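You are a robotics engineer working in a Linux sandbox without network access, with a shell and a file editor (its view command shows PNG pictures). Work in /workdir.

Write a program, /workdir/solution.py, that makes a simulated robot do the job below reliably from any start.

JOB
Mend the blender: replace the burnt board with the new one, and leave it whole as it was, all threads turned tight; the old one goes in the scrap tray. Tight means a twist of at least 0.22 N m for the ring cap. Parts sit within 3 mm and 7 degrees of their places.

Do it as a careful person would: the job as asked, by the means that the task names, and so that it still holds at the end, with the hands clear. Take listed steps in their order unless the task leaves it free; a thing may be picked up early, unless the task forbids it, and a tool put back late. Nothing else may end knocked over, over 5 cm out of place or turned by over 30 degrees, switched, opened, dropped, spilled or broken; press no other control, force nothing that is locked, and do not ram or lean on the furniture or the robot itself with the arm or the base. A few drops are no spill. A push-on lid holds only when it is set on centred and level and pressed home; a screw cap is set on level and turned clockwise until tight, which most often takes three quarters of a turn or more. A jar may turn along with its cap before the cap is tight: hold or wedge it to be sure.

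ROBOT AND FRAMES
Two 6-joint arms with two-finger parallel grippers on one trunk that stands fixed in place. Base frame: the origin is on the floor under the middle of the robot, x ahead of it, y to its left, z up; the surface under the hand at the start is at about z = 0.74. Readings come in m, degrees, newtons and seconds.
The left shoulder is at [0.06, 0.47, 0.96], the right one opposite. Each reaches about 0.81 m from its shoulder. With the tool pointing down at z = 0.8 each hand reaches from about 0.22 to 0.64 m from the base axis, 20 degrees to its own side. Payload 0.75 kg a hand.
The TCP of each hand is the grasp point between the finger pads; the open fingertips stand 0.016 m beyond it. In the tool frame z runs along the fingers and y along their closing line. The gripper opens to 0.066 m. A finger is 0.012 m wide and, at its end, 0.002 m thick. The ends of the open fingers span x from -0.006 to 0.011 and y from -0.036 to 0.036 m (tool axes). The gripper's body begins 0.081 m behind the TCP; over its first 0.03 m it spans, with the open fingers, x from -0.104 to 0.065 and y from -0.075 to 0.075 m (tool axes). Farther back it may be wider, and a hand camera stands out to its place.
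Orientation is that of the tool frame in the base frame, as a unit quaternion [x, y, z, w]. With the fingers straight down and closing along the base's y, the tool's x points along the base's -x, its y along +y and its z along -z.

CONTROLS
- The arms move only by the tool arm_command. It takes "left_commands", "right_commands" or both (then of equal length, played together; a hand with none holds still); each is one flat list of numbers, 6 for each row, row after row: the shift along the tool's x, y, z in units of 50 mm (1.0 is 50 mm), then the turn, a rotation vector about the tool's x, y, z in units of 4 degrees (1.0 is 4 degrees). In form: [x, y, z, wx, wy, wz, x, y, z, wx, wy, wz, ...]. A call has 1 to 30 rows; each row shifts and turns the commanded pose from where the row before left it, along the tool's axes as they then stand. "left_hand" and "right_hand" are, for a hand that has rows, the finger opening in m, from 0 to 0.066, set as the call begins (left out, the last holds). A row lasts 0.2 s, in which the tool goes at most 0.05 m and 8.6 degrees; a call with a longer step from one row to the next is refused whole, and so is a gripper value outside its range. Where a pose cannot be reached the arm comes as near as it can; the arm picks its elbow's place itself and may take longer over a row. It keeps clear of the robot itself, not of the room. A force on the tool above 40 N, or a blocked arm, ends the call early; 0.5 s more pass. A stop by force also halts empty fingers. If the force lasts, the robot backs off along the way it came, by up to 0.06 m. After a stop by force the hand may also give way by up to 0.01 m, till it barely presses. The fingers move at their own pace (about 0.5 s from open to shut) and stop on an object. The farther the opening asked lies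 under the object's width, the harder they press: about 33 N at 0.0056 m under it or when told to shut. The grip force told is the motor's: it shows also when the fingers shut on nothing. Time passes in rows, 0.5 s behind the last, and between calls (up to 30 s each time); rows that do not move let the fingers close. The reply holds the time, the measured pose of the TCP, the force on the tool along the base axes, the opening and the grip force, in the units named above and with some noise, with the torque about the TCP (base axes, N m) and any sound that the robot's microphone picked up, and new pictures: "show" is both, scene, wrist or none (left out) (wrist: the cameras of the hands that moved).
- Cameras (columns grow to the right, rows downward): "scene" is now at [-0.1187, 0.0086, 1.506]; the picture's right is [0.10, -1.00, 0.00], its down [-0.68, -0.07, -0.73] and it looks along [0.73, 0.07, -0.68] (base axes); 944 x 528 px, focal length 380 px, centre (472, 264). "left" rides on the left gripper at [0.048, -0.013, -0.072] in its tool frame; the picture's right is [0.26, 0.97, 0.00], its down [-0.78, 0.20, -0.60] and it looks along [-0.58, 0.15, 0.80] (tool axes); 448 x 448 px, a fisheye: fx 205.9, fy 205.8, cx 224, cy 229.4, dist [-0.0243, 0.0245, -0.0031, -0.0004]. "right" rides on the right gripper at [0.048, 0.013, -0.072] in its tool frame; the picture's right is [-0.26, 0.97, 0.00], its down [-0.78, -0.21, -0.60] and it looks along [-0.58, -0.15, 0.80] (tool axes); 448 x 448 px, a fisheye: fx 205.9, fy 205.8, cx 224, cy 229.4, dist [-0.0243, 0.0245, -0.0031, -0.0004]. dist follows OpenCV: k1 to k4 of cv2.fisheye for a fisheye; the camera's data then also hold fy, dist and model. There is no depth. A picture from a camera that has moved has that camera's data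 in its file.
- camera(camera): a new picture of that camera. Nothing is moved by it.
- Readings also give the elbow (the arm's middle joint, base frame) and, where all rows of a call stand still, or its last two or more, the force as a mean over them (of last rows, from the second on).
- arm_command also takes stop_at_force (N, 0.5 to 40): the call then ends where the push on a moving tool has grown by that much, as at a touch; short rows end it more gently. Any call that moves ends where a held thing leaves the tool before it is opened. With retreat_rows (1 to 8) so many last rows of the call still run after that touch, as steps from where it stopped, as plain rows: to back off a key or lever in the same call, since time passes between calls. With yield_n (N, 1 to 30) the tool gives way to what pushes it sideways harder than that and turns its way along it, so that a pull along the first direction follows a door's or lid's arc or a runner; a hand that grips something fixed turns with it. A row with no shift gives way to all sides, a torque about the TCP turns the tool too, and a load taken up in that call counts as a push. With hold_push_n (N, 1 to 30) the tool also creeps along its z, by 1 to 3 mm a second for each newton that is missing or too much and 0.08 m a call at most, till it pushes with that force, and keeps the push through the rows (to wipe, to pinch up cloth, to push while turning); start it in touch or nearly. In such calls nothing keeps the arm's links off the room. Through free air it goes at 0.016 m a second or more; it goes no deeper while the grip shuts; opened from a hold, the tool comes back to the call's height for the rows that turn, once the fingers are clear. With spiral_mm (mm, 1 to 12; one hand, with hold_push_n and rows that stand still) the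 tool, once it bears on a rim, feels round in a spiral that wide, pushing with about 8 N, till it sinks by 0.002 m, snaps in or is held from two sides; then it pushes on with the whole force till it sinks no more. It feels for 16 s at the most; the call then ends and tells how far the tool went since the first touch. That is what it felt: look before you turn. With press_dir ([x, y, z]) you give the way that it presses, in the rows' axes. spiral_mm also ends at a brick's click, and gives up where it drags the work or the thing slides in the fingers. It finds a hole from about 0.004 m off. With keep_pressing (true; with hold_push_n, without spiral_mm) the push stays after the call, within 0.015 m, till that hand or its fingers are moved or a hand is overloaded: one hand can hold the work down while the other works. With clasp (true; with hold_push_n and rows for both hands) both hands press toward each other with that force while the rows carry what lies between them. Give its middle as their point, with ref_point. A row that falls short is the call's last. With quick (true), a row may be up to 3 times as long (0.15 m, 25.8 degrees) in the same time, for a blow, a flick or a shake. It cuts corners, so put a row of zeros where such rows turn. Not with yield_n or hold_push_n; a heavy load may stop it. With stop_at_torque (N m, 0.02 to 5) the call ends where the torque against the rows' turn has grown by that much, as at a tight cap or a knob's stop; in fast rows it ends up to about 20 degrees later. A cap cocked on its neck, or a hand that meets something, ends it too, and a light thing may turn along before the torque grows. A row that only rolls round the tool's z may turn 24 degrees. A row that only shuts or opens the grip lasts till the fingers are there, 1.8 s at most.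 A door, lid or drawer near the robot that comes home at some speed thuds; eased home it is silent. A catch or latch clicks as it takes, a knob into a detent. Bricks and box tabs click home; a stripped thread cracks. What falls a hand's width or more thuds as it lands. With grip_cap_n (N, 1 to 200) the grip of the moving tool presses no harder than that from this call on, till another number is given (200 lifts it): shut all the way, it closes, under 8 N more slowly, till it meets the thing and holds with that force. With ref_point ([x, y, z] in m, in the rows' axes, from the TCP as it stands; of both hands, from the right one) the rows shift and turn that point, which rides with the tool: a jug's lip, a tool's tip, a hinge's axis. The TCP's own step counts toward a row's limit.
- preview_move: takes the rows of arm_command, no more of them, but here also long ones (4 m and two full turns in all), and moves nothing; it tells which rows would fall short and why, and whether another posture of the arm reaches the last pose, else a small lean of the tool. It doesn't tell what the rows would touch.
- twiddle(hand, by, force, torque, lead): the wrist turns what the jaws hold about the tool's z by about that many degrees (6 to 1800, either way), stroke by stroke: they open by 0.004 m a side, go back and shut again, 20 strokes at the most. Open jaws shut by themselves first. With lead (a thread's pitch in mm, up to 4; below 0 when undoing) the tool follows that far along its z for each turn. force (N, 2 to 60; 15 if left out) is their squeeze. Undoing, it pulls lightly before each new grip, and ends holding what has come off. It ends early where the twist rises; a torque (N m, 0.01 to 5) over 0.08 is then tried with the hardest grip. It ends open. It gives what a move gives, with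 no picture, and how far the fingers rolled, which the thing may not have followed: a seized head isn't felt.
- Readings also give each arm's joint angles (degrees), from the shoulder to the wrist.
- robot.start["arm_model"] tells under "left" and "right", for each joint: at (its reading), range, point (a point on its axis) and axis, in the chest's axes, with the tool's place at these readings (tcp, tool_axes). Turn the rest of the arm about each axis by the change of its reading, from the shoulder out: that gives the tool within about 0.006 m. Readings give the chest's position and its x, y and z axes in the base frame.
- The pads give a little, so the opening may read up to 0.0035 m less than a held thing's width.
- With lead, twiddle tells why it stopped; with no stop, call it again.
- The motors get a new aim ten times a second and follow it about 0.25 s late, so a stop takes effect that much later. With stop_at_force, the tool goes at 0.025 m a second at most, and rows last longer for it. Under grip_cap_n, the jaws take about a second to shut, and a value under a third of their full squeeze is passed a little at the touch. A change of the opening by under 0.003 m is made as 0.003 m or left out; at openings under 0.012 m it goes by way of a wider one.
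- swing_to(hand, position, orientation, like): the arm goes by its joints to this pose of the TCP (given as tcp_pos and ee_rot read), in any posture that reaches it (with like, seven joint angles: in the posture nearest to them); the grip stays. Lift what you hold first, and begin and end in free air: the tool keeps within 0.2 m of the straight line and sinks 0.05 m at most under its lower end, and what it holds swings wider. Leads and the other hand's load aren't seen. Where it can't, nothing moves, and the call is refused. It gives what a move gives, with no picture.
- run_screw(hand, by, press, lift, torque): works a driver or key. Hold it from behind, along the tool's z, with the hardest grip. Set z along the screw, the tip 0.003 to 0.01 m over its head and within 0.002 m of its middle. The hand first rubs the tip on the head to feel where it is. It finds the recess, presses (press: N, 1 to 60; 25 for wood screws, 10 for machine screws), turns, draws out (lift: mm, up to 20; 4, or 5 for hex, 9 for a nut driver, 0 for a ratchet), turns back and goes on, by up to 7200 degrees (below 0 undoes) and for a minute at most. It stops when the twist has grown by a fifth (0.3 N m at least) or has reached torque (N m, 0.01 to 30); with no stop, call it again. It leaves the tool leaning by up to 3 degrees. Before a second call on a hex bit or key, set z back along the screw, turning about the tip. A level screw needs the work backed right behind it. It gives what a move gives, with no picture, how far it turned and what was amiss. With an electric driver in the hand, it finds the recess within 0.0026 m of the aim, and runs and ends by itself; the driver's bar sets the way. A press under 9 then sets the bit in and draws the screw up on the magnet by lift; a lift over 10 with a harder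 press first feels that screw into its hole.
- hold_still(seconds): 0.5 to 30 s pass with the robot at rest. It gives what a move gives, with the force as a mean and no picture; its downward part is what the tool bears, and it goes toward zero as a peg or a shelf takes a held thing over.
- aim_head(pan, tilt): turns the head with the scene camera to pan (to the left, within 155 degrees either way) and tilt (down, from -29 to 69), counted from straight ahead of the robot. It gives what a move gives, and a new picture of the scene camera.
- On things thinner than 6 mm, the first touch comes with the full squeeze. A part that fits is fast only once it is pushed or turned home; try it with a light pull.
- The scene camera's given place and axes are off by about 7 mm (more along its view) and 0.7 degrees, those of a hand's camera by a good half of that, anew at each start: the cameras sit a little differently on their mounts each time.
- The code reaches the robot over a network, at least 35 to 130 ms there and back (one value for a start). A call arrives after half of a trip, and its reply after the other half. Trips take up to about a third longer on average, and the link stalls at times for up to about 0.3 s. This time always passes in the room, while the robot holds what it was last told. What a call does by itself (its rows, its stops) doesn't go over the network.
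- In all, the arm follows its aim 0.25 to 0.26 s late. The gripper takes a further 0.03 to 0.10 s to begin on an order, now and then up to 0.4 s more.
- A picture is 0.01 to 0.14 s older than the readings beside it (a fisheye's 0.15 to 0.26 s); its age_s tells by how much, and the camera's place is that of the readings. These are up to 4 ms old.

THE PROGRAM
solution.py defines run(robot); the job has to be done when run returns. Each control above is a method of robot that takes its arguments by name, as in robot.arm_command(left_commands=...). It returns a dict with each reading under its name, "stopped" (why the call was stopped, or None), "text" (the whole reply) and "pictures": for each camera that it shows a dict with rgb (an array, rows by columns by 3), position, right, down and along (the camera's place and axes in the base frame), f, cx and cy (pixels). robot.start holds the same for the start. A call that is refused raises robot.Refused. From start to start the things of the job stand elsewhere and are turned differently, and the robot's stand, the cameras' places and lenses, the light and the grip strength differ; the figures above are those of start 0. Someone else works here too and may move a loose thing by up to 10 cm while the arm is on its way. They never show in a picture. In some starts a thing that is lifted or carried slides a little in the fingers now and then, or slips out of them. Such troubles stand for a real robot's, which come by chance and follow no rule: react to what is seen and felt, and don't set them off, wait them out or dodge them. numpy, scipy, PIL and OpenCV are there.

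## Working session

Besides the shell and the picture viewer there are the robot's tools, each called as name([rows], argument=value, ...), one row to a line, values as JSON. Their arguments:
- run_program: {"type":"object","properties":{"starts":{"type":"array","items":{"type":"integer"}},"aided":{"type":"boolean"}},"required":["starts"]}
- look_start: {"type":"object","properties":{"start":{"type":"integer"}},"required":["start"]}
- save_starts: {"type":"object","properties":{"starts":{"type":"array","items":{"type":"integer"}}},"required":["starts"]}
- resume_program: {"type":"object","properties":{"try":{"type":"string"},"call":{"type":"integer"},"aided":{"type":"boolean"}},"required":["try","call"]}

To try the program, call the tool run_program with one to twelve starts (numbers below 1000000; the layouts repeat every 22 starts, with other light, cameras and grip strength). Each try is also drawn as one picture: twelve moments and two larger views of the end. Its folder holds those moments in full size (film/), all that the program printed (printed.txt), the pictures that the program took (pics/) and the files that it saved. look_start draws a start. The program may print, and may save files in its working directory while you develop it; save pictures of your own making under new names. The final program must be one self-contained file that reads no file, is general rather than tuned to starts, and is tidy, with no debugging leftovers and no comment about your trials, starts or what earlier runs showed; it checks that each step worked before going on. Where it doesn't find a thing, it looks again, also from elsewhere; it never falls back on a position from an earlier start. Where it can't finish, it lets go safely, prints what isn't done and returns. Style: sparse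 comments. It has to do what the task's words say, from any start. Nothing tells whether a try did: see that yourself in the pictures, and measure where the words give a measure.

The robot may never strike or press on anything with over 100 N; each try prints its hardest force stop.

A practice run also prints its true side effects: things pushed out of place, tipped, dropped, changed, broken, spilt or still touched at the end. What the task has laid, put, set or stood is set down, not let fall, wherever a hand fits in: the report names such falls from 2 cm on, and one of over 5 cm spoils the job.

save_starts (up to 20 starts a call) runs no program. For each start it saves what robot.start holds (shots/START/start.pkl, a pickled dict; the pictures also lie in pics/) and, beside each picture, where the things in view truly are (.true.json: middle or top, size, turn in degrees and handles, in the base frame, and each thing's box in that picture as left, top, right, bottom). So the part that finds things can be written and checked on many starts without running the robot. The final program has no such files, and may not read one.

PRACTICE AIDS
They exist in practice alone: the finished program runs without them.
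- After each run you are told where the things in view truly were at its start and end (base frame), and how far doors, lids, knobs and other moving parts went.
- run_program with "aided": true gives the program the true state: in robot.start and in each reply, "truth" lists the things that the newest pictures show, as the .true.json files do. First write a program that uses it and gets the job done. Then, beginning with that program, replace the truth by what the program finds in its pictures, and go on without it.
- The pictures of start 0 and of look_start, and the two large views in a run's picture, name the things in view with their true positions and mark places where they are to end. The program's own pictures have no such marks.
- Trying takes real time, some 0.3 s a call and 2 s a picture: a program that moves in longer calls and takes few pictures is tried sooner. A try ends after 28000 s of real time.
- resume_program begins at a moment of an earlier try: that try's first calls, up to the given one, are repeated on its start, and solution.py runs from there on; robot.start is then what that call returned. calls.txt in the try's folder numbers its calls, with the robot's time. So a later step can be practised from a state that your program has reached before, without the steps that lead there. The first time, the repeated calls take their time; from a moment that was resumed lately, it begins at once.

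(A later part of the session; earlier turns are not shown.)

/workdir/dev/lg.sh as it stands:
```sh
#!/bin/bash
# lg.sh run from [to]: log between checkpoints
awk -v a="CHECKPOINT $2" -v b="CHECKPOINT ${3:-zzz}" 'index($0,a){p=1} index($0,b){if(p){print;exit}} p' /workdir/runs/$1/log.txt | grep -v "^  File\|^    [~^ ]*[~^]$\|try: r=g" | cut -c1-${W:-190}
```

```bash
        return self.fit([shot], starts, [0.012, 0.003, 0.012, 15, 20, 4], reaches=(5, 3, 2, 2, 1.5, 1.5))


E
sed -i 's/            self.p, self.R = self.p, self.R @ OVERTURNED/            self.R = self.R @ OVERTURNED/' src/35_things.py
python3 - <<'E'
s=open('/workdir/src/50_bench.py').read()
a=s.index('class Bench:')
head=s[:a]
body='''class Bench:
    """The two arms and what is known of the things; looking, picking up and putting down."""

    def __init__(self, robot):
        readings = dict(robot.start)
        self.left, self.right = self.arms = [Arm(robot, readings, side) for side in ("left", "right")]
        nest = np.vstack([box(0.067, 0.075, (-0.008, 0)), box(0.067, 0.107, (-0.02, -0.019))])
        body = np.vstack([drum(0.028, (-0.1, 0)), box(0.006, 0.036, (0, 0.012)) - EX * 0.007, box(0.005, 0.005, (0, 0.091))])
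        self.nest = Thing("blender", WHOLE, nest, NEST_TOP, 180)
        self.body = Thing("body", BODY, body, BODY_TOP, 360)
        self.knob = Thing("knob", KNOB, drum(0.019, (-0.013, 0)), TABLE + 0.013)
        self.ring = Thing("ring cap", RING, drum(0.0255, (-0.012, 0)), TABLE + 0.012)
        self.shell = Thing("shell", SHELL, drum(0.027, (-0.075, 0)), TABLE + 0.075)
        self.board, self.burnt = Board("new board", NEW_EDGES), Board("burnt board", BURNT_EDGES)
        self.block = Thing("board block", BLOCK, box(0.044, 0.07, (-0.008, 0)), BLOCK_TOP, 180, BLOCK_EDGES)
        self.tray = Thing("scrap tray", TRAY, TRAY[:, :3] * 0.97, TRAY_TOP, 180)
        self.things = [self.nest, self.body, self.knob, self.ring, self.shell, self.board, self.burnt, self.block, self.tray]
        self.cloud, self.room, self.overview = CEILING, np.zeros(CELLS.shape[:2]), {}

    def home(self, arm):
        azimuth = -HANDED[arm.side] * 15
        return at_height(SHOULDER[arm.side] + heading(azimuth) * 0.28, 1.08), leaning(azimuth, 0)

    def held(self, arm):
        return next((thing for thing in self.things if thing.arm is arm), None)

    def standing(self, ignored=None):
        return [thing for thing in self.things if thing.p is not None and not thing.arm and thing is not ignored]

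    def obstacles(self, ignored=None):
        return np.vstack([self.cloud] + [thing.points() for thing in self.standing(ignored)])

    def surroundings(self, arm):
        return np.vstack([self.obstacles()] + [other.bulk() for other in self.arms if other is not arm])

    def travel(self, arm, pose):
        thing = self.held(arm)
        arm.travel(*pose, self.surroundings(arm), thing and ConvexHull(thing.in_tool(thing.solid)))

    def retire(self, arm):
        self.travel(arm, self.home(arm))

    def fits(self, arm, poses, width, obstacles, margin=0.0):
        return all(arm.reaches(*pose) for pose in poses) and all(
            arm.clearance(arm.solve(*pose), obstacles, width) > margin for pose in poses)

    def look_around(self, arm):
        shots, obstacles = [], np.vstack([self.surroundings(arm), CEILING])
        for k, pose in enumerate(tour(arm)):
            if self.fits(arm, [pose], OPEN, obstacles, 0.025):
                self.travel(arm, pose)
                arm.grip((OPEN, 0.03)[k % 2])
                shots.append(arm.look())
        self.retire(arm)
        self.overview[arm.side] = shots
        return shots

    def candidates(self, thing, arms, count=3):
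        """The likeliest places of a thing on the table."""
        found = [place for arm in arms for place in search(
            thing.rough, self.overview[arm.side], np.array([0.47, 0.12, thing.rest]), (0.3, 0.56), thing.yaws[::2], count=count)]
        return [(p, R) for _, p, R in sorted(found, key=lambda place: -place[0])]

    def survey(self):
        """Calibrates both arms, puts them in one frame, and finds the things and the free table."""
        clouds, bare = [], False
        for arm in self.arms:
            arm.swing(arm.solve(*self.home(arm)))
        for arm in self.arms:
            cloud = calibrate(arm, self.look_around(arm))
            support, p, R = refine(WHOLE, self.overview[arm.side], *self.candidates(self.nest, [arm])[0],
                                   [0.005, 0.005, 0.005, 0.3, 0.3, 8], (5, 3, 2, 2))
            if support < 0.3:
                raise Trouble("the blender is not to be seen")
            if arm is self.left:
                self.nest.p, self.nest.R = at_height(p, NEST_TOP), about(EZ, bearing(R[:, 0]))
            arm.shift += self.nest.p - p
            clouds.append(cloud + self.nest.p - p)
            bare = bare | bare_table(self.overview[arm.side], self.nest.p)
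        self.room = cv2.distanceTransform(np.pad(np.uint8(bare), 1), cv2.DIST_L2, 5)[1:-1, 1:-1] * CELL
        for part, top in ((self.body, BODY_TOP), (self.shell, SHELL_TOP), (self.ring, RING_TOP), (self.knob, KNOB_TOP)):
            part.p, part.R, part.seated = at_height(self.nest.p, top), self.nest.R, True
        for thing, arm in ((self.block, self.left), (self.tray, self.right)):
            thing.p, thing.R = self.candidates(thing, [arm])[0]
        cloud = np.vstack(clouds)
        cloud = cloud[(cloud[:, 2] > TABLE + 0.025) & (cloud[:, 0] > 0.25)]
        known = np.vstack([thing.points()[:, :3] for thing in self.standing()])
        cloud = cloud[(KDTree(known).query(cloud)[0] > 0.03) & (KDTree(cloud).query(cloud, 5)[0][:, -1] < 0.025)]
        self.cloud = np.c_[cloud, np.full(len(cloud), 0.015)]

    def vantages(self, arm, thing):
        """Two poses from which the hand camera looks steeply down on a thing from near, and from different sides."""
        obstacles, azimuth, options = self.surroundings(arm), arm.outward(thing.p), []
        screens = obstacles[norm(obstacles[:, :3] - thing.p) > 0.04]
        for back, lean, swing, roll in product((0.07, 0.11, 0.16, 0.24), (0, 15, 30, 45), (0, 45, -45), (0, 60, -60, 130, -130)):
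            R = leaning(azimuth + swing, lean, roll)
            p = thing.p - R @ [0.005, 0, back]
            sight = p + R @ arm.eye[0] - thing.p
            cost = np.degrees(np.arccos(unit(sight)[2])) + 200 * back + 0.03 * abs(roll - swing) + 0.1 * lean
            options.append((cost, (p, R), sight))
        chosen = []
        for _, pose, sight in sorted(options, key=lambda option: option[0]):
            if all(unit(sight) @ unit(other) < 0.92 for _, other in chosen) and self.fits(arm, [pose], OPEN, obstacles, 0.015):
                seen = screens[:, :3] - thing.p
                if norm(seen - np.clip(seen @ sight / (sight @ sight), 0, 1)[:, None] * sight).min() > 0.015:
                    chosen.append((pose, sight))
                    if len(chosen) == 2:
                        return [pose for pose, _ in chosen]
        return []

    def inspect(self, arm, thing, span=0.02):
        """Measures a thing's pose from near; tells whether it is there."""
        shots = []
        for pose in self.vantages(arm, thing):
            self.travel(arm, pose)
            if not shots:
                arm.grip(OPEN)
            shots.append(arm.look())
        return bool(shots) and thing.measure(shots, span)

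    def nearer(self, thing):
        return min(self.arms, key=lambda arm: norm(thing.p - SHOULDER[arm.side]) - 0.05 * (arm is self.left))

    def find(self, thing, arm=None):
        """Finds a thing that lies on the table: where it was, else by looking around anew."""
        def there():
            viewer = arm or self.nearer(thing)
            self.retire(self.left if viewer is self.right else self.right)
            return self.inspect(viewer, thing)

        if thing.p is not None and there():
            return
        for attempt in range(thing.p is not None, 3):
            for viewer in self.arms * (attempt > 0):
                self.retire(viewer)
            for viewer in self.arms * (attempt > 0):
                self.look_around(viewer)
            for thing.p, R in self.candidates(thing, self.arms)[:4]:
                thing.R = R if thing.period else thing.R
                if there():
                    return
        thing.p = None
        raise Trouble(f"the {thing.name} is not to be found")

    def glance(self, shot, thing, height=0.0007):
        """Corrects a thing's pose by one picture."""
        if not thing.fit([shot], [(thing.p, thing.R)], [0.002, 0.002, height, 0.4, 0.4, 1.5]):
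            raise Trouble(f"the {thing.name} is not where it was")

    def check_hold(self, thing):
        """Makes sure that a thing is still in the fingers, and measures how it sits there; returns the picture."""
        arm, shot = thing.arm, thing.arm.look()
        if arm.read("grip_width") < thing.width - 0.004:
            raise Trouble(f"the {thing.name} has left the fingers")
        thing.follow()
        thing.measure_held(shot)
        thing.attach(arm)
        return shot

    def take(self, arm, thing, grasp, width, aim=None, rise=0.04):
        """Comes down on a thing from above and grips it, aiming with the hand camera at it or at what it stands in."""
        aim = aim or thing
        self.travel(arm, raised(hand(thing.p, thing.R, grasp), rise))
        arm.grip(min(width + 0.018, OPEN))
        arm.settle(*raised(hand(thing.p, thing.R, grasp), rise - 0.008), 0.003)
        before = aim.p
        self.glance(arm.look(), aim)
        if aim is not thing:
            thing.p = thing.p + aim.p - before
        pose = hand(thing.p, thing.R, grasp)
        arm.settle(*raised(pose, 0.018), 0.002)
        if arm.lower(*pose) > 0.004:
            raise Trouble(f"the fingers do not get down beside the {thing.name}")
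        arm.relax()
        thing.width = arm.grip(0)
        if abs(thing.width - width + 0.001) > 0.004:
            raise Trouble(f"the fingers have not got the {thing.name}")
        arm.relax()
        thing.attach(arm)

    def lift(self, thing, height, step=0.006):
        arm = thing.arm
        arm.clearing = raised(arm.pose(), height)
        arm.line(*arm.clearing, step)
        thing.seated = False

    def let_go(self, thing, rise=0.035):
        arm = thing.arm
        arm.relax()
        thing.follow()
        thing.arm = None
        arm.grip(min(thing.width + 0.016, OPEN))
        arm.line(*raised(arm.pose(), rise), 0.008)

    def put(self, thing, p, R, into=None):
        """Sets a thing down by touch."""
        arm = thing.arm
        self.travel(arm, raised(hand(p, R, thing.grasp), 0.045))
        shot = self.check_hold(thing)
        if into:
            self.glance(shot, into, 0.002)
        pose = hand(p, R, thing.grasp)
        arm.settle(*raised(pose, 0.012), 0.003)
        arm.lower(*pose, -0.014)
        self.let_go(thing)
        thing.p, thing.R = at_height(thing.p, p[2]), R

    def spots(self, near, room, ignored=None):
        """Free places on the table, the nearest first."""
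        cells = CELLS[::3, ::3][self.room[::3, ::3] > 0.055]
        taken = np.vstack([thing.points()[:, :2] for thing in self.standing(ignored)])
        cells = cells[KDTree(taken).query(cells[:, :2])[0] > room]
        return cells[norm((cells - near)[:, :2]).argsort()]


'''
open('/workdir/src/50_bench.py','w').write(head+body)
E
cat > src/60_job.py <<'E'
PITCH, THREAD, STROKE = 0.00125, 0.004, 120


def lying(spot, yaw, back_up):
    """The pose of a board on the table; on its parts it lies a little aslant."""
    if back_up:
        return at_height(spot, TABLE + 0.0072), about(EZ, yaw) @ about(EY, 4)
    return at_height(spot, TABLE + 0.0008), about(EZ, yaw) @ OVERTURNED


def flat_grasp(back_up, yaw, lean, roll):
    """A grasp on a lying board, by its edges or its ends, with the fingertips just clear of the table."""
    axes, by_ends = leaning(yaw, lean, roll), yaw % 180 != 0
    sink = -((FINGER - PAD) @ axes[2]).min()
    if back_up:
        return np.array([0 if by_ends else -0.011, 0, sink - (0.004 if by_ends else 0.0055)]), axes
    return np.array([0 if by_ends else -0.016, 0, -sink]), OVERTURNED @ axes


def span(grasp):
    return 0.052 if abs(grasp[1][0, 1]) > 0.7 else 0.03


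class Job(Bench):
    """The steps of the repair. Each can be taken up again after a mishap."""

    def __init__(self, robot):
        super().__init__(robot)
        self.facing, self.holding, self.shell_turn = 0, False, None

    def can_take(self, arm, thing, p, R, grasp):
        pose = hand(p, R, grasp)
        return self.fits(arm, [pose, raised(pose, 0.045)], min(span(grasp) + 0.018, OPEN), self.obstacles(thing))

    def flat_grasps(self, arm, board, p, R):
        for lean, yaw, roll in product((0, 15, 25, 35, 43), (0, 180, 90, 270), (0, 180)):
            grasp = flat_grasp(R[2, 2] > 0, yaw, lean, roll)
            if self.can_take(arm, board, p, R, grasp):
                yield grasp

    def workplace(self, arm):
        """Where a hand had best lay a board down for the next grasp."""
        return self.nest.p + ([-0.1, 0.3, 0] if arm is self.left else [-0.12, -0.1, 0])

    def laying(self, arm, board, grasp, near, useful):
        """A place and turn in which a hand can lay a board down so that it is of use there."""
        for spot in self.spots(near, 0.06, board)[:60]:
            yaws = np.arange(0, 360, 20)
            for yaw in yaws[abs(wrap(yaws - self.left.outward(spot) + 90)).argsort()]:
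                p, R = lying(spot, yaw, grasp[1][2, 2] < 0)
                if self.can_take(arm, board, p, R, grasp) and useful(p, R):
                    return p, R
        return None

    def in_block(self, yaw):
        """The pose of a board that stands in the block with its bare back toward the yaw, counted from the block's."""
        return self.block.p + EZ * 0.015, self.block.R @ about(EZ, yaw) @ UPRIGHT

    def in_slot(self):
        return self.body.p + self.body.R @ [-0.0068, 0, 0.027], self.body.R @ UPRIGHT

    def standing_plan(self, p, R):
        """A slanting grasp on the lying new board with which it can be stood in the block, and the way it then faces."""
        for lean, yaw in product((39, 34, 29), (180, 0)):
            grasp = flat_grasp(R[2, 2] > 0, 0, lean, 180)
            if self.can_take(self.left, self.board, p, R, grasp):
                poses = [raised(hand(*self.in_block(yaw), grasp), height) for height in (0, 0.03)]
                if self.fits(self.left, poses, 0.046, self.obstacles(self.board)) and all(
                        abs(self.left.solve(*pose)[4]) > 0.2 for pose in poses):
                    return grasp, yaw
        return None

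    def top_grasp(self, p, R):
        """A grasp from above on the standing board with which it goes into the blender."""
        for roll, lean in product((180, 0), (0, 6, 12, 18, 24, -8, -16)):
            grasp = np.array([-0.019, 0, -0.001]), UPRIGHT.T @ leaning(0, lean, roll)
            poses = [raised(hand(*place, grasp), height) for place in ((p, R), self.in_slot()) for height in (0, 0.025)]
            if all(self.left.reaches(*pose) for pose in poses):
                return grasp
        return None

    def round_grasp(self, p, depth, height, sweep=0):
        """The most upright grasp on a round part with which the left arm can lift it by the height and turn it."""
        azimuth = self.left.outward(p)
        for lean in range(0, 44, 4):
            grasp = -EZ * depth, leaning(0, lean)
            if all(self.left.reaches(*hand(p + EZ * h, about(EZ, azimuth + a), grasp))
                   for h, a in ((0, 0), (height, 0), (THREAD, sweep / 2), (THREAD, -sweep / 2))):
                return grasp
        raise Trouble("the blender is out of the left arm's reach")

    def radial(self, p):
        return about(EZ, self.left.outward(p))

    def seat(self, thing, p, R, tip, rim, tries=14):
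        """Lowers a thing past the rim of its seat, which it meets that far above it; where it bears on that, tries beside."""
        arm = thing.arm
        for k in range(tries):
            pose = hand(p + heading(137.5 * k) * 0.0007 * k**0.5, R, thing.grasp)
            arm.settle(*raised(pose, rim + 0.008), 0.002, thing.in_tool(tip))
            height = arm.lower(*pose, -0.008, thing.in_tool(tip))
            if height < rim / 2:
                return height
            arm.line(*raised(pose, rim + 0.014), 0.004)
            self.check_hold(thing)
        raise Trouble(f"the {thing.name} does not go into its place")

    def stage_board(self):
        """Moves the new board to where the left hand can take it aslant."""
        board = self.board
        for arm in self.arms:
            if next(self.flat_grasps(arm, board, board.p, board.R), None):
                if arm is not self.nearer(board):
                    self.find(board, arm)
                for grasp in self.flat_grasps(arm, board, board.p, board.R):
                    place = self.laying(arm, board, grasp, self.workplace(arm), self.standing_plan)
                    if place:
                        self.take(arm, board, grasp, span(grasp))
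                        self.lift(board, 0.03)
                        return self.put(board, *place)
        raise Trouble("neither hand can get at the new board")

    def stand_board(self):
        """Stands the new board in the block, contacts down, so that it can be taken from above."""
        board, block, left = self.board, self.block, self.left
        self.find(block, left)
        self.find(board)
        if not self.standing_plan(board.p, board.R):
            self.stage_board()
            self.find(block, left)
            self.find(board, left)
        elif self.nearer(board) is not left:
            self.find(board, left)
        plan = self.standing_plan(board.p, board.R)
        if not plan:
            raise Trouble("the new board does not lie well")
        grasp, self.facing = plan
        self.take(left, board, grasp, 0.03)
        self.lift(board, 0.04)
        self.travel(left, raised(hand(*self.in_block(self.facing), board.grasp), 0.04))
        for height in (0.035, 0.024):
            left.settle(*raised(hand(*self.in_block(self.facing), board.grasp), height), 0.003)
            self.glance(self.check_hold(board), block)
        p, R = self.in_block(self.facing)
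        self.seat(board, p, R, EX * 0.026, 0.011)
        toward = unit((SHOULDER["left"] - p) * FLAT)
        drag = next((by for by in (0, 0.015, 0.03) if self.top_grasp(p + toward * (by - 0.005), R)), 0.042)
        if drag:
            left.line(left.pose()[0] + toward * drag + EZ * 0.002, left.pose()[1], 0.003)
            block.p = block.p + toward * drag
        self.let_go(board)
        board.seated = True

    def hold_body(self):
        """The right hand holds the body down in its nest."""
        right, azimuth = self.right, self.right.outward(self.nest.p)
        for short, height, lean in product(np.arange(0, 0.013, 0.002), (0.84, 0.85, 0.858), (80, 83)):
            R = leaning(azimuth, lean)
            p = at_height(self.nest.p, height) - R @ PAD - heading(azimuth) * short
            q = right.solve(p, R)
            if q is not None and q[1] < LIMITS[1, 1] - 0.005 and abs(q[4]) > 0.12:
                break
        self.travel(right, (p - heading(azimuth) * 0.06, R))
        right.grip(OPEN)
        for short in (0.05, 0.03):
            right.settle(p - heading(azimuth) * short, R)
        right.line(p + right.bias * FLAT, R, 0.005)
        right.relax()
        if not 0.05 < right.grip(0) < 0.06:
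            raise Trouble("the right hand has not got the body")
        right.relax()
        self.holding = True

    def release_body(self):
        self.right.grip(OPEN)
        self.holding = False
        self.right.withdraw()
        self.retire(self.right)

    def pull_off(self, part, height):
        """Lifts a part off the held body; tells whether it came."""
        start, level = part.arm.pose(), self.right.pose()[0][2]
        for rise in (0.008, 0.016):
            short = -part.arm.line(*raised(start, rise), 0.002)[2]
        if short > 0.004 or self.right.pose()[0][2] > level + 0.004:
            part.arm.line(*start, 0.003)
            return False
        part.seated, part.arm.clearing = False, raised(start, height)
        part.arm.line(*raised(start, height), 0.008)
        self.check_hold(part)
        return True

    def park(self, part):
        for spot in self.spots(self.block.p + [-0.05, 0.2, 0], 0.075):
            p = at_height(spot, part.rest)
            pose = hand(p, self.radial(p), part.grasp)
            if self.fits(self.left, [pose, raised(pose, 0.06)], OPEN, self.surroundings(self.left), 0.01):
                return self.put(part, p, self.radial(p))
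        raise Trouble(f"there is no room for the {part.name}")

    def remove_knob(self):
        knob = self.knob
        if not self.inspect(self.left, knob):
            raise Trouble("the knob is not to be seen on the blender")
        for part, top in ((self.body, BODY_TOP), (self.shell, SHELL_TOP), (self.ring, RING_TOP)):
            part.p = knob.p + EZ * (top - KNOB_TOP)
        knob.R = self.radial(knob.p)
        self.take(self.left, knob, self.round_grasp(knob.p, 0.004, 0.04), 0.038)
        if not self.pull_off(knob, 0.035):
            raise Trouble("the knob does not come off")
        self.park(knob)

    def wind(self, grasp, start, end):
        """Turns the hand about the ring cap's axis."""
        azimuth, angles = self.left.outward(self.ring.p), np.linspace(start, end, int(abs(end - start) / 6) + 2)[1:]
        self.left.track(self.left.plan([hand(self.ring.p, about(EZ, azimuth + a), grasp) for a in angles]))

    def regrip(self, grasp, start, end):
        left, ring = self.left, self.ring
        left.relax()
        left.grip(OPEN)
        self.wind(grasp, start, end)
        left.bias = np.zeros(3)
        left.settle(*hand(ring.p, about(EZ, left.outward(ring.p) + end), grasp), 0.0015)
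        left.relax()
        if left.grip(0) < ring.width - 0.004:
            raise Trouble("the fingers have lost the ring cap")

    def remove_ring(self):
        ring, half = self.ring, STROKE / 2
        ring.R, grasp = self.radial(ring.p), self.round_grasp(ring.p, 0.0045, 0.04, STROKE)
        self.take(self.left, ring, grasp, 0.052)
        top, at = ring.p[2] + THREAD, 0
        for count in range(1, 21):
            self.wind(grasp, at, half)
            ring.p = at_height(ring.p, min(ring.p[2] + PITCH * (half - at) / 360, top))
            at = 0 if count >= 11 and count % 3 == 2 else -half
            self.regrip(grasp, half, at)
            if at == 0:
                ring.attach(self.left)
                if self.pull_off(ring, 0.035):
                    return self.park(ring)
        raise Trouble("the ring cap does not come off")

    def remove_shell(self):
        shell = self.shell
        shell.R = self.shell_turn = self.radial(shell.p)
        self.take(self.left, shell, self.round_grasp(shell.p, 0.012, 0.115), 0.053)
        if not self.pull_off(shell, 0.112):
            raise Trouble("the shell does not come off")
        self.park(shell)

    def remove_burnt(self):
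        """Draws the burnt board out of its slot and lays it down for the right hand."""
        burnt, body, left = self.burnt, self.body, self.left
        if not self.inspect(left, body):
            raise Trouble("the open body is not to be seen")
        burnt.p, burnt.R = self.in_slot()
        grasp = np.array([-0.014, 0, -0.002]), UPRIGHT.T @ leaning(0, 55)
        place = self.laying(left, burnt, grasp, self.workplace(self.right),
                            lambda p, R: next(self.flat_grasps(self.right, burnt, p, R), None))
        if not place:
            raise Trouble("there is no room to hand the burnt board over")
        self.take(left, burnt, grasp, 0.03, body)
        self.lift(burnt, 0.02, 0.003)
        left.line(left.pose()[0] - body.R[:, 0] * 0.04 + EZ * 0.01, left.pose()[1], 0.008)
        self.put(burnt, *place)

    def scrap_burnt(self):
        burnt, tray, right = self.burnt, self.tray, self.right
        self.find(tray, right)
        self.find(burnt, right)
        for grasp, yaw in product(self.flat_grasps(right, burnt, burnt.p, burnt.R), np.arange(0, 360, 15)):
            p, R = lying(tray.p, right.outward(tray.p) + yaw, burnt.R[2, 2] > 0)
            if self.can_take(right, burnt, p + EZ * 0.004, R, grasp):
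                self.take(right, burnt, grasp, span(grasp))
                self.lift(burnt, 0.03)
                self.put(burnt, p + EZ * 0.004, R, tray)
                self.glance(right.look(), burnt, 0.003)
                return self.retire(right)
        raise Trouble("the right hand cannot bring the burnt board to the tray")

    def fit_board(self):
        board, body, left = self.board, self.body, self.left
        if not self.inspect(left, body):
            raise Trouble("the open body is not to be seen")
        self.find(self.block, left)
        self.facing += 180 * (self.in_block(self.facing)[1][:, 2] @ board.R[:, 2] < 0)
        board.p, board.R = self.in_block(self.facing)
        self.take(left, board, self.top_grasp(board.p, board.R), 0.03, self.block)
        self.lift(board, 0.035, 0.004)
        self.check_hold(board)
        p, R = raised(hand(*self.in_slot(), board.grasp), 0.025)
        self.travel(left, (p - body.R[:, 0] * 0.045, R))
        left.line(p - body.R[:, 0] * 0.006, R, 0.008)
        self.glance(self.check_hold(board), body)
        self.seat(board, *self.in_slot(), EX * 0.026, 0.011)
        self.let_go(board, 0.03)
        left.look()
        board.seated = True

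    def fetch(self, part, grasp, width):
        self.find(part, self.left)
        if part is not self.shell:
            part.R = self.radial(part.p)
        self.take(self.left, part, grasp, width)
        self.lift(part, 0.04)

    def bring(self, part, p, R, height):
        self.travel(self.left, raised(hand(p, R, part.grasp), height))
        self.left.settle(*raised(hand(p, R, part.grasp), height - 0.005), 0.002)
        self.check_hold(part)

    def fit_shell(self):
        shell, left = self.shell, self.left
        p, R, foot = self.body.p + EZ * (SHELL_TOP - BODY_TOP), self.shell_turn, -EZ * 0.075
        self.fetch(shell, self.round_grasp(p, 0.012, 0.115), 0.053)
        self.bring(shell, p, R, 0.113)
        if left.lower(*hand(p, R, shell.grasp), 0.022, shell.in_tool(foot), 0.007) > 0.03:
            raise Trouble("the shell does not go over the board")
        self.check_hold(shell)
        self.seat(shell, p, R, foot, 0.006, 6)
        self.let_go(shell, 0.04)
        shell.seated = True
        self.glance(left.look(), shell, 0.003)

    def fit_ring(self):
        ring, left, half = self.ring, self.left, STROKE / 2
        p = self.shell.p + EZ * (RING_TOP + THREAD - SHELL_TOP)
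        grasp = self.round_grasp(p, 0.0045, 0.04, STROKE)
        self.fetch(ring, grasp, 0.052)
        self.bring(ring, p, self.radial(p), 0.038)
        self.seat(ring, p, self.radial(p), -EZ * 0.012, 0.018)
        left.line(*hand(p, self.radial(p), ring.grasp))
        ring.p, ring.seated, at = p, True, 0
        for _ in range(16):
            for start in np.arange(at, -half, -30):
                self.wind(grasp, start, start - 30)
                if abs(left.read("wrist_torque") @ left.pose()[1][:, 2]) > 0.33:
                    ring.attach(left)
                    self.let_go(ring)
                    return self.glance(left.look(), ring, 0.003)
            ring.p = at_height(p, max(ring.p[2] - PITCH * (at + half) / 360, p[2] - THREAD))
            self.regrip(grasp, -half, half)
            at = half
        raise Trouble("the ring cap does not get tight")

    def fit_knob(self):
        knob, left = self.knob, self.left
        p = self.ring.p + EZ * (KNOB_TOP - RING_TOP)
        grasp = self.round_grasp(p, 0.004, 0.04)
        self.fetch(knob, grasp, 0.038)
        self.bring(knob, p, self.radial(p), 0.033)
        left.heard = ""
        self.seat(knob, p, self.radial(p), -EZ * 0.013, 0.009)
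        self.let_go(knob)
        knob.seated = True
        self.glance(left.look(), knob, 0.003)
        left.grip(0.012)
        pose = hand(at_height(knob.p, p[2]), self.radial(p), (EZ * 0.005, grasp[1]))
        left.settle(*raised(pose, 0.01), 0.002)
        for depth in np.arange(0, 0.0125, 0.002):
            if "snap" not in left.heard and left.read("wrist_force")[2] < 30:
                left.line(*raised(pose, -depth), 0.002)
        left.line(*raised(pose, 0.03), 0.008)
        left.grip(OPEN)
        self.glance(left.look(), knob, 0.003)

    def rest(self):
        for arm in self.arms:
            self.retire(arm)

    def steps(self):
        return [self.survey, self.stand_board, self.hold_body, self.remove_knob, self.remove_ring, self.remove_shell,
                self.release_body, self.remove_burnt, self.scrap_burnt, self.fit_board, self.fit_shell, self.fit_ring,
                self.fit_knob, self.rest]
E
python3 - <<'E'
s=open('/workdir/dev/core.py').read()
s=s.replace("""    traced(Arm,'grip',""","""    traced(Arm,'lower',lambda s,p,*a,**k:mm(p),lambda s,r,*a,**k:mm(r))
    traced(Arm,'grip',""")
s=s.replace("""+F(s.left)+' lag6""","""+F(s.left)+' T6 %.2f'%(s.left.read('wrist_torque')@s.left.pose()[1][:,2])+' lag6""")
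s=s.replace("lambda s,r,t,*x,**k:'%s %s'%(r,say(t))+","lambda s,r,t,*x,**k:'%s %s'%('' if isinstance(r,Shot) else r,say(t))+")
open('/workdir/dev/core.py','w').write(s)
s=open('/workdir/dev/dry.py').read()
s=s.replace("core.LAG[:]=0;","core.lag=lambda s,q:np.zeros((2,6));").replace('SPIGOT_TOP','BODY_TOP')
s=s.replace("Job.check_hold=check","""Job.check_hold=check
def lower(self,p,R,to=0,*a,**k):
    self.line(p+EZ*to,R);self.line(p+EZ*max(to,0),R);return max(to,0)
Arm.lower=lower""").replace("s.r.update(stopped=None","s.r.update(left_wrist_force=[0,0,0],stopped=None").replace("=[0,0,.5*","=np.array([0,0,.5*").replace("turned>0)]","turned>0)])")
open('/workdir/dev/dry.py','w').write(s)
s=open('/workdir/dev/ov2.py').read()
s=s.replace("O={","BOARD=np.vstack([NEW_EDGES,CONTACTS]);BURNT=np.vstack([BURNT_EDGES,CONTACTS])\nO={").replace('SPIGOT','BODY')
s=s.replace("out.append(placed(ol,p,R))","out.append(placed(ol if (s.camera()[0]-p)@R[:,2]>0 else ol*MIRRORED,p,R))")
open('/workdir/dev/ov2.py','w').write(s)
E
cat > solution.py <<'E'
import sys; sys.path.insert(0,'/workdir/dev')
from core import *
def run(robot): develop(robot)
E
python3 dev/dry.py 0 4 6 9 12 17
```

```text
0 [0.42 0.07] [ 0.519 -0.025] 126.0 ok calls 393 t 1161 pics 86 cpu 8
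4 [0.52 0.17] [0.637 0.351] -24.0 ok calls 371 t 1031 pics 78 cpu 5
6 [0.42 0.12] [0.481 0.225] 94.0 ok calls 390 t 1130 pics 84 cpu 6
9 [0.47 0.07] [0.51  0.174] -31.0 ok calls 370 t 1029 pics 78 cpu 5
12 [0.42 0.22] [0.395 0.411] 203.0 ok calls 370 t 1053 pics 78 cpu 6
17 [0.37 0.12] [ 0.364 -0.015] 259.0 ok calls 390 t 1118 pics 84 cpu 6
```

run_program(starts=[0,4,6,9], aided=true)

```text
start 0: the program ran to its end; ended at 614 s after 268 calls; force stops 0; side effects: rw body is still touched; rw cap is still touched; picture: runs/041_start0/film.png
truly, at the start (base frame, m): new board middle [0.519, -0.025, 0.744], turned 36.0 degrees; handle shell middle [0.42, 0.07, 0.903], turned -90.0 degrees; ring cap middle [0.42, 0.07, 0.947], turned -90.0 degrees; top knob middle [0.42, 0.07, 0.96], turned -90.0 degrees; scrap tray top [0.46, -0.23, 0.744], turned -90.0 degrees; blender body middle [0.42, 0.07, 0.854], turned -90.0 degrees; scrap tray middle [0.46, -0.23, 0.757], turned -90.0 degrees
truly, at the end (base frame, m): new board middle [0.484, 0.269, 0.771], turned 89.0 degrees; handle shell middle [0.418, 0.07, 0.904], turned -90.0 degrees; ring cap middle [0.418, 0.07, 0.947], turned -90.0 degrees; top knob middle [0.418, 0.07, 0.96], turned -90.0 degrees; blender body middle [0.419, 0.07, 0.855], turned -90.0 degrees; board block middle [0.48, 0.269, 0.748], turned -91.0 degrees; scrap tray middle [0.46, -0.23, 0.757], turned -90.0 degrees; leaflet middle [0.697, -0.11, 0.873], turned -87.0 degrees
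FAILED in remove_knob Trouble('the fingers have not got the knob')

start 4: the program ran to its end; ended at 408 s after 181 calls; force stops 0; side effects: rw body is still touched; picture: runs/041_start4/film.png
truly, at the start (base frame, m): new board middle [0.637, 0.351, 0.75], turned -114.0 degrees; handle shell middle [0.52, 0.17, 0.903], turned -90.0 degrees; ring cap middle [0.52, 0.17, 0.947], turned -90.0 degrees; top knob middle [0.52, 0.17, 0.96], turned -90.0 degrees; scrap tray top [0.56, -0.13, 0.744], turned -90.0 degrees; blender body middle [0.52, 0.17, 0.854], turned -90.0 degrees
truly, at the end (base frame, m): new board middle [0.745, 0.307, 0.745], turned 11.0 degrees; handle shell middle [0.528, 0.174, 0.904], turned -90.0 degrees; ring cap middle [0.531, 0.176, 0.948], turned -90.0 degrees; top knob middle [0.531, 0.176, 0.961], turned -90.0 degrees; scrap tray top [0.56, -0.13, 0.744], turned -90.0 degrees; blender body middle [0.526, 0.173, 0.855], turned -90.0 degrees; board block middle [0.664, 0.348, 0.748], turned -104.0 degrees; leaflet middle [0.778, 0.064, 0.873], turned -85.0 degrees; scrap tray middle [0.56, -0.13, 0.757], turned -90.0 degrees
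FAILED in hold_body Trouble('the right hand has not got the body')

start 6: the program ran to its end; ended at 1000 s after 438 calls; force stops 0; side effects: rw burnt is still touched; picture: runs/041_start6/film.png
truly, at the start (base frame, m): new board middle [0.481, 0.225, 0.744], turned 4.0 degrees; handle shell middle [0.42, 0.12, 0.903], turned -90.0 degrees; ring cap middle [0.42, 0.12, 0.947], turned -90.0 degrees; top knob middle [0.42, 0.12, 0.96], turned -90.0 degrees; scrap tray top [0.46, -0.18, 0.744], turned -90.0 degrees; blender body middle [0.42, 0.12, 0.854], turned -90.0 degrees; scrap tray middle [0.46, -0.18, 0.757], turned -90.0 degrees; board block middle [0.48, 0.32, 0.748], turned -90.0 degrees
truly, at the end (base frame, m): new board middle [0.484, 0.319, 0.771], turned 89.0 degrees; handle shell middle [0.341, 0.553, 0.777], turned -28.0 degrees; ring cap middle [0.402, 0.43, 0.746], turned 124.0 degrees; top knob middle [0.431, 0.521, 0.746], turned -37.0 degrees; burnt board middle [0.311, 0.007, 0.745], turned 10.0 degrees; blender body middle [0.42, 0.12, 0.854], turned -88.0 degrees; scrap tray middle [0.46, -0.18, 0.757], turned -90.0 degrees; board block middle [0.479, 0.319, 0.748], turned -91.0 degrees; leaflet middle [0.72, -0.077, 0.873], turned -86.0 degrees
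FAILED in scrap_burnt Trouble('the fingers have not got the burnt board')

start 9: the program ran to its end; ended at 555 s after 271 calls; force stops 0; side effects: rw board is still touched; picture: runs/041_start9/film.png
truly, at the start (base frame, m): new board middle [0.51, 0.174, 0.744], turned -121.0 degrees; handle shell middle [0.47, 0.07, 0.903], turned -90.0 degrees; ring cap middle [0.47, 0.07, 0.947], turned -90.0 degrees; top knob middle [0.47, 0.07, 0.96], turned -90.0 degrees; scrap tray top [0.51, -0.23, 0.744], turned -90.0 degrees; blender body middle [0.47, 0.07, 0.854], turned -90.0 degrees; board block middle [0.53, 0.27, 0.748], turned -90.0 degrees; scrap tray middle [0.51, -0.23, 0.757], turned -90.0 degrees
truly, at the end (base frame, m): new board middle [0.537, 0.265, 0.798], turned 88.0 degrees; handle shell middle [0.47, 0.07, 0.903], turned -90.0 degrees; ring cap middle [0.47, 0.07, 0.947], turned -90.0 degrees; top knob middle [0.47, 0.07, 0.96], turned -90.0 degrees; scrap tray top [0.51, -0.23, 0.744], turned -90.0 degrees; board block middle [0.532, 0.27, 0.748], turned -91.0 degrees; blender body middle [0.47, 0.07, 0.854], turned -90.0 degrees
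FAILED in stand_board Trouble('the new board does not go into its place')
```

```bash
cd /workdir && dev/lg.sh 041_start0 stand_board | grep -v "^ *refine\|^ *pic" | tail -105
```

```text
  line -> l (472.5 271.4 813.3) err (-1.9 -2.1 1.6) F [-1.7, 0.9, 4.0] Tz -0.09
  lower (471.5 269.9 794.3)
    line -> l (473.0 271.7 811.6) err (-0.5 -2.3 3.2) F [0.7, -1.1, 3.9] Tz -0.07
    line -> l (472.4 272.1 808.5) err (0.4 -1.2 1.8) F [-1.7, 1.6, 2.4] Tz -0.14
    line -> l (471.6 271.7 805.3) err (1.1 -0.1 3.1) F [1.4, 0.5, 3.3] Tz -0.05
    line -> l (470.9 270.9 802.1) err (-0.6 -1.7 2.8) F [-0.5, 0.9, 4.4] Tz -0.03
    line -> l (471.4 271.3 798.9) err (0.3 -2.4 5.9) F [-2.1, 0.2, 7.8] Tz -0.05
  lower -> (10.7)
  line -> l (471.5 269.9 819.3) err (1.3 1.1 3.6) F [3.9, -3.8, -7.0] Tz 0.08
  check_hold new board grasp (-10.2 0.1 3.0)
  check_hold ->  new board (482.5 271.4 802.4)[yaw -179.5 z [-89.1   0.5   0.7]] TRUE [0.482, 0.272, 0.801] yaw 90.0 tilt 1 z [0.775, 0.827] grasp (-10.2 0.1 3.6)
  line -> l (470.9 270.6 813.2) err (-2.1 -0.3 2.1) F [2.5, -1.0, 4.6] Tz -0.05
  line -> l (472.1 269.8 812.1) err (-4.1 0.9 -0.0) F [-6.5, 5.0, 2.7] Tz 0.10
  line -> l (474.0 268.6 812.7) err (-4.4 0.9 0.5) F [-6.3, 4.7, 3.6] Tz -0.07
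  line -> l (474.9 268.1 812.7) err (-4.2 1.5 0.6) F [-6.0, 4.2, 3.3] Tz 0.15
  lower (471.3 268.5 794.2)
    line -> l (475.3 267.5 809.8) err (-3.7 1.0 -0.3) F [-6.5, 3.9, 3.9] Tz -0.03
    line -> l (475.3 267.4 806.5) err (-2.8 0.9 -0.2) F [-5.7, 4.5, 4.9] Tz -0.04
    line -> l (474.9 267.4 803.1) err (-1.9 1.2 0.9) F [-4.3, 4.1, 5.0] Tz -0.12
    line -> l (474.1 267.3 799.7) err (-0.1 1.0 4.4) F [-5.5, 3.3, 8.5] Tz 0.00
  lower -> (10.0)
  line -> l (471.3 268.5 819.2) err (-1.3 -0.5 1.5) F [5.6, -3.6, -7.2] Tz 0.09
  check_hold new board grasp (-10.2 0.1 3.6)
  check_hold ->  new board (479.8 267.7 800.5)[yaw -179.8 z [-88.2   0.8   1.7]] TRUE [0.48, 0.269, 0.799] yaw 89.0 tilt 1 z [0.773, 0.825] grasp (-10.1 0.1 3.9)
  line -> l (472.7 269.4 812.8) err (-0.7 -1.7 2.3) F [2.1, -0.5, 3.8] Tz -0.03
  line -> l (472.4 270.9 811.7) err (-0.7 -1.5 2.5) F [1.6, -1.4, 2.7] Tz -0.05
  lower (471.4 270.4 793.8)
    line -> l (472.2 271.5 811.0) err (-0.1 -1.7 2.6) F [-0.2, -0.9, 3.4] Tz -0.05
    line -> l (471.7 271.9 807.9) err (-0.1 -1.2 2.5) F [-0.4, 0.4, 3.4] Tz -0.02
    line -> l (471.5 271.8 804.7) err (0.1 -0.5 3.8) F [-0.1, -0.2, 4.1] Tz -0.02
    line -> l (471.2 271.5 801.6) err (-0.7 0.6 3.4) F [-1.6, 1.3, 4.4] Tz -0.05
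    line -> l (471.6 270.7 798.4) err (-0.2 0.7 5.9) F [-5.7, 3.9, 8.4] Tz 0.07
  lower -> (10.6)
  line -> l (471.4 270.4 818.8) err (0.3 -1.9 2.9) F [-1.4, 1.0, -6.6] Tz 0.07
  check_hold new board grasp (-10.1 0.1 3.9)
  check_hold ->  new board (483.2 268.2 802.7)[yaw -179.9 z [-89.3   0.5  -0.5]] TRUE [0.483, 0.269, 0.801] yaw 89.0 tilt 3 z [0.775, 0.828] grasp (-10.1 0.1 3.9)
  line -> l (469.3 269.2 812.9) err (-1.8 -0.5 1.8) F [2.6, -0.7, 3.1] Tz -0.06
  line -> l (470.2 269.5 812.0) err (-1.3 -0.9 3.7) F [-0.6, 0.1, 3.4] Tz -0.02
  lower (469.4 269.2 793.9)
    line -> l (470.3 270.0 812.4) err (-1.5 0.1 1.9) F [-2.8, 1.6, 2.3] Tz 0.02
    line -> l (470.6 269.6 809.1) err (-1.9 1.8 2.0) F [-3.0, 2.5, 3.9] Tz -0.14
    line -> l (471.0 268.6 805.8) err (-3.1 1.7 1.0) F [-3.4, 2.7, 4.6] Tz -0.07
    line -> l (471.8 268.0 802.5) err (-2.6 2.2 2.0) F [-5.4, 4.9, 5.7] Tz -0.13
    line -> l (471.8 267.6 799.1) err (-1.2 2.0 5.0) F [-6.1, 4.5, 9.2] Tz -0.04
  lower -> (10.4)
  line -> l (469.4 269.2 818.9) err (-1.3 0.3 1.9) F [4.9, -3.9, -6.9] Tz 0.09
  check_hold new board grasp (-10.1 0.1 3.9)
  check_hold ->  new board (478.1 269.7 800.7)[yaw 179.4 z [-89.8   0.1  -0.2]] TRUE [0.478, 0.271, 0.799] yaw 88.0 tilt 2 z [0.773, 0.825] grasp (-10.1 0.1 3.7)
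  line -> l (473.9 266.8 812.9) err (-3.7 1.9 0.8) F [-5.9, 3.7, 5.7] Tz -0.07
  line -> l (474.9 266.7 812.5) err (-3.8 1.8 0.3) F [-6.7, 3.5, 3.9] Tz 0.13
  lower (472.3 268.6 793.9)
    line -> l (475.5 266.7 809.4) err (-3.9 1.1 0.2) F [-5.6, 3.0, 4.5] Tz 0.08
    line -> l (475.9 267.0 806.1) err (-3.3 1.2 1.7) F [-6.3, 4.2, 4.5] Tz 0.02
    line -> l (475.8 267.2 802.7) err (-3.1 1.2 0.9) F [-8.6, 5.7, 7.4] Tz -0.07
    line -> l (475.8 267.3 799.3) err (-2.5 1.5 0.9) F [-5.3, 2.9, 4.3] Tz 0.03
    line -> l (475.3 267.2 796.0) err (-1.8 1.2 2.3) F [-1.9, 2.0, 5.0] Tz -0.04
    line -> l (474.7 267.3 792.6) err (-1.5 1.0 3.4) F [-0.2, 2.7, 5.0] Tz -0.06
    line -> l (474.2 267.5 789.2) err (-1.1 1.2 3.2) F [-5.2, 3.3, 5.7] Tz 0.05
    line -> l (473.7 267.4 785.9) err (-0.2 0.8 6.3) F [-8.1, 4.3, 12.1] Tz 0.03
  lower -> (-1.6)
seat -> -0.0016264264652950042 new board (478.1 269.7 800.7)[yaw 179.4 z [-89.8   0.1  -0.2]] TRUE [0.484, 0.269, 0.771] yaw 89.0 tilt 1 z [0.745, 0.797] grasp (-10.1 0.1 3.7)
let_go new board grasp (-10.1 0.1 3.7)
  grip -> l (0.044700000000000004,) 0.0448 0.2N
  line -> l (473.2 268.6 827.1) err (-0.5 0.1 2.4) F [5.7, -4.1, -7.6] Tz 0.08
let_go -> None new board (484.5 268.1 772.6)[yaw 179.8 z [-89.6   0.1  -0.4]] TRUE [0.484, 0.269, 0.771] yaw 89.0 tilt 0 z [0.745, 0.797]
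== CHECKPOINT hold_body call 234 t 542.9 real 262 cpu 17
travel -> r (382.2 9.6 845.5) err (-1.1 -0.4 9.8) q [ 56.  40. 111.   0. -49.  -2.]
grip -> r (0.066,) 0.0661 0.0N
line -> r (387.8 17.8 845.5) err (-1.7 -1.5 -1.0) F [-5.7, -7.9, 5.4] Tz -0.04
line -> r (388.7 18.6 846.0) err (-1.5 -0.7 -1.7) F [-5.1, -6.5, 4.3] Tz -0.05
line -> r (389.0 18.5 846.7) err (-0.8 -0.0 -1.9) F [-5.6, -7.3, 4.3] Tz -0.04
line -> r (400.2 34.7 847.1) err (-1.7 -1.3 -1.5) F [-6.0, -7.6, 5.2] Tz -0.02
line -> r (400.6 35.1 847.1) err (-1.0 -1.3 -1.7) F [-5.3, -5.8, 3.7] Tz 0.02
line -> r (417.4 60.1 845.5) err (-2.4 -0.2 -2.6) F [-6.6, -8.9, 4.6] Tz -0.04
grip -> r (0,) 0.0553 33.3N
== CHECKPOINT remove_knob call 246 t 566.6 real 271 cpu 17
inspect knob (422.2 67.9 967.0)[yaw -0.4 z [ 0.  0. 90.]] TRUE [0.42, 0.07, 0.96] yaw -90.0 tilt 0 z [0.954, 0.967]
  travel -> l (427.1 88.9 1033.8) err (-3.9 3.6 8.2) q [42. 27. 57. 11. 87. 81.]
  grip -> l (0.066,) 0.0658 0.1N
  travel -> l (408.5 76.6 1035.3) err (-0.9 -0.5 -7.3) q [ 49.  24.  64.  -1.  78. -57.]
  search [('0.64', '(421.2 66.9 967.0)', 0)]
inspect -> True knob (421.3 67.0 966.7)[yaw -0.4 z [-0.  -0.  89.9]] TRUE [0.419, 0.069, 0.96] yaw -90.0 tilt 0 z [0.954, 0.967]
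take knob (421.3 67.0 966.7)[yaw -48.1 z [ 0.  0. 90.]] TRUE [0.419, 0.069, 0.96] yaw -90.0 tilt 0 z [0.954, 0.967]
  travel -> l (423.7 64.3 1014.2) err (-3.9 0.7 7.8) q [ 48.  44.  29.  -1. 107.   3.]
  grip -> l (0.055999999999999994,) 0.0556 0.1N
  line -> l (423.7 64.3 1006.2) err (-1.9 1.2 -4.9) F [-7.6, 8.3, -3.9] Tz 0.01
  line -> l (424.6 63.7 1008.7) err (-2.6 2.3 -2.5) F [-12.8, 14.0, -6.2] Tz 0.03
  glance knob (421.3 67.0 966.7)[yaw -48.1 z [ 0.  0. 90.]] TRUE [0.419, 0.069, 0.96] yaw -90.0 tilt 0 z [0.954, 0.967]
  glance -> None knob (421.5 66.8 966.6)[yaw -48.1 z [ 0.  0. 90.]] TRUE [0.419, 0.069, 0.96] yaw -90.0 tilt 0 z [0.954, 0.967]
  line -> l (425.7 62.6 994.6) err (-1.8 1.1 -1.8) F [4.0, -4.8, 4.7] Tz 0.01
  lower (423.9 64.1 974.2)
    line -> l (425.7 62.8 989.7) err (-1.9 1.0 -7.9) F [-0.7, 1.4, 1.7] Tz -0.01
    line -> l (425.8 62.9 986.6) err (-2.2 1.1 1.4) F [8.9, -11.3, 2.4] Tz 0.02
    line -> l (425.9 62.9 983.5) err (-3.3 2.2 -3.6) F [6.1, -7.4, 5.2] Tz -0.02
    line -> l (426.6 62.4 980.4) err (-4.0 2.7 -3.1) F [-13.0, 14.4, -5.8] Tz 0.02
    line -> l (427.2 61.9 977.3) err (-3.6 3.2 -1.8) F [-13.2, 15.7, -5.9] Tz -0.01
    line -> l (427.4 61.3 974.2) err (-3.5 3.3 -2.8) F [-12.9, 14.5, -5.1] Tz -0.05
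  lower -> (-2.8)
  grip -> l (0,) 0.0508 33.4N
Traceback (most recent call last):
core.Trouble: the fingers have not got the knob
```

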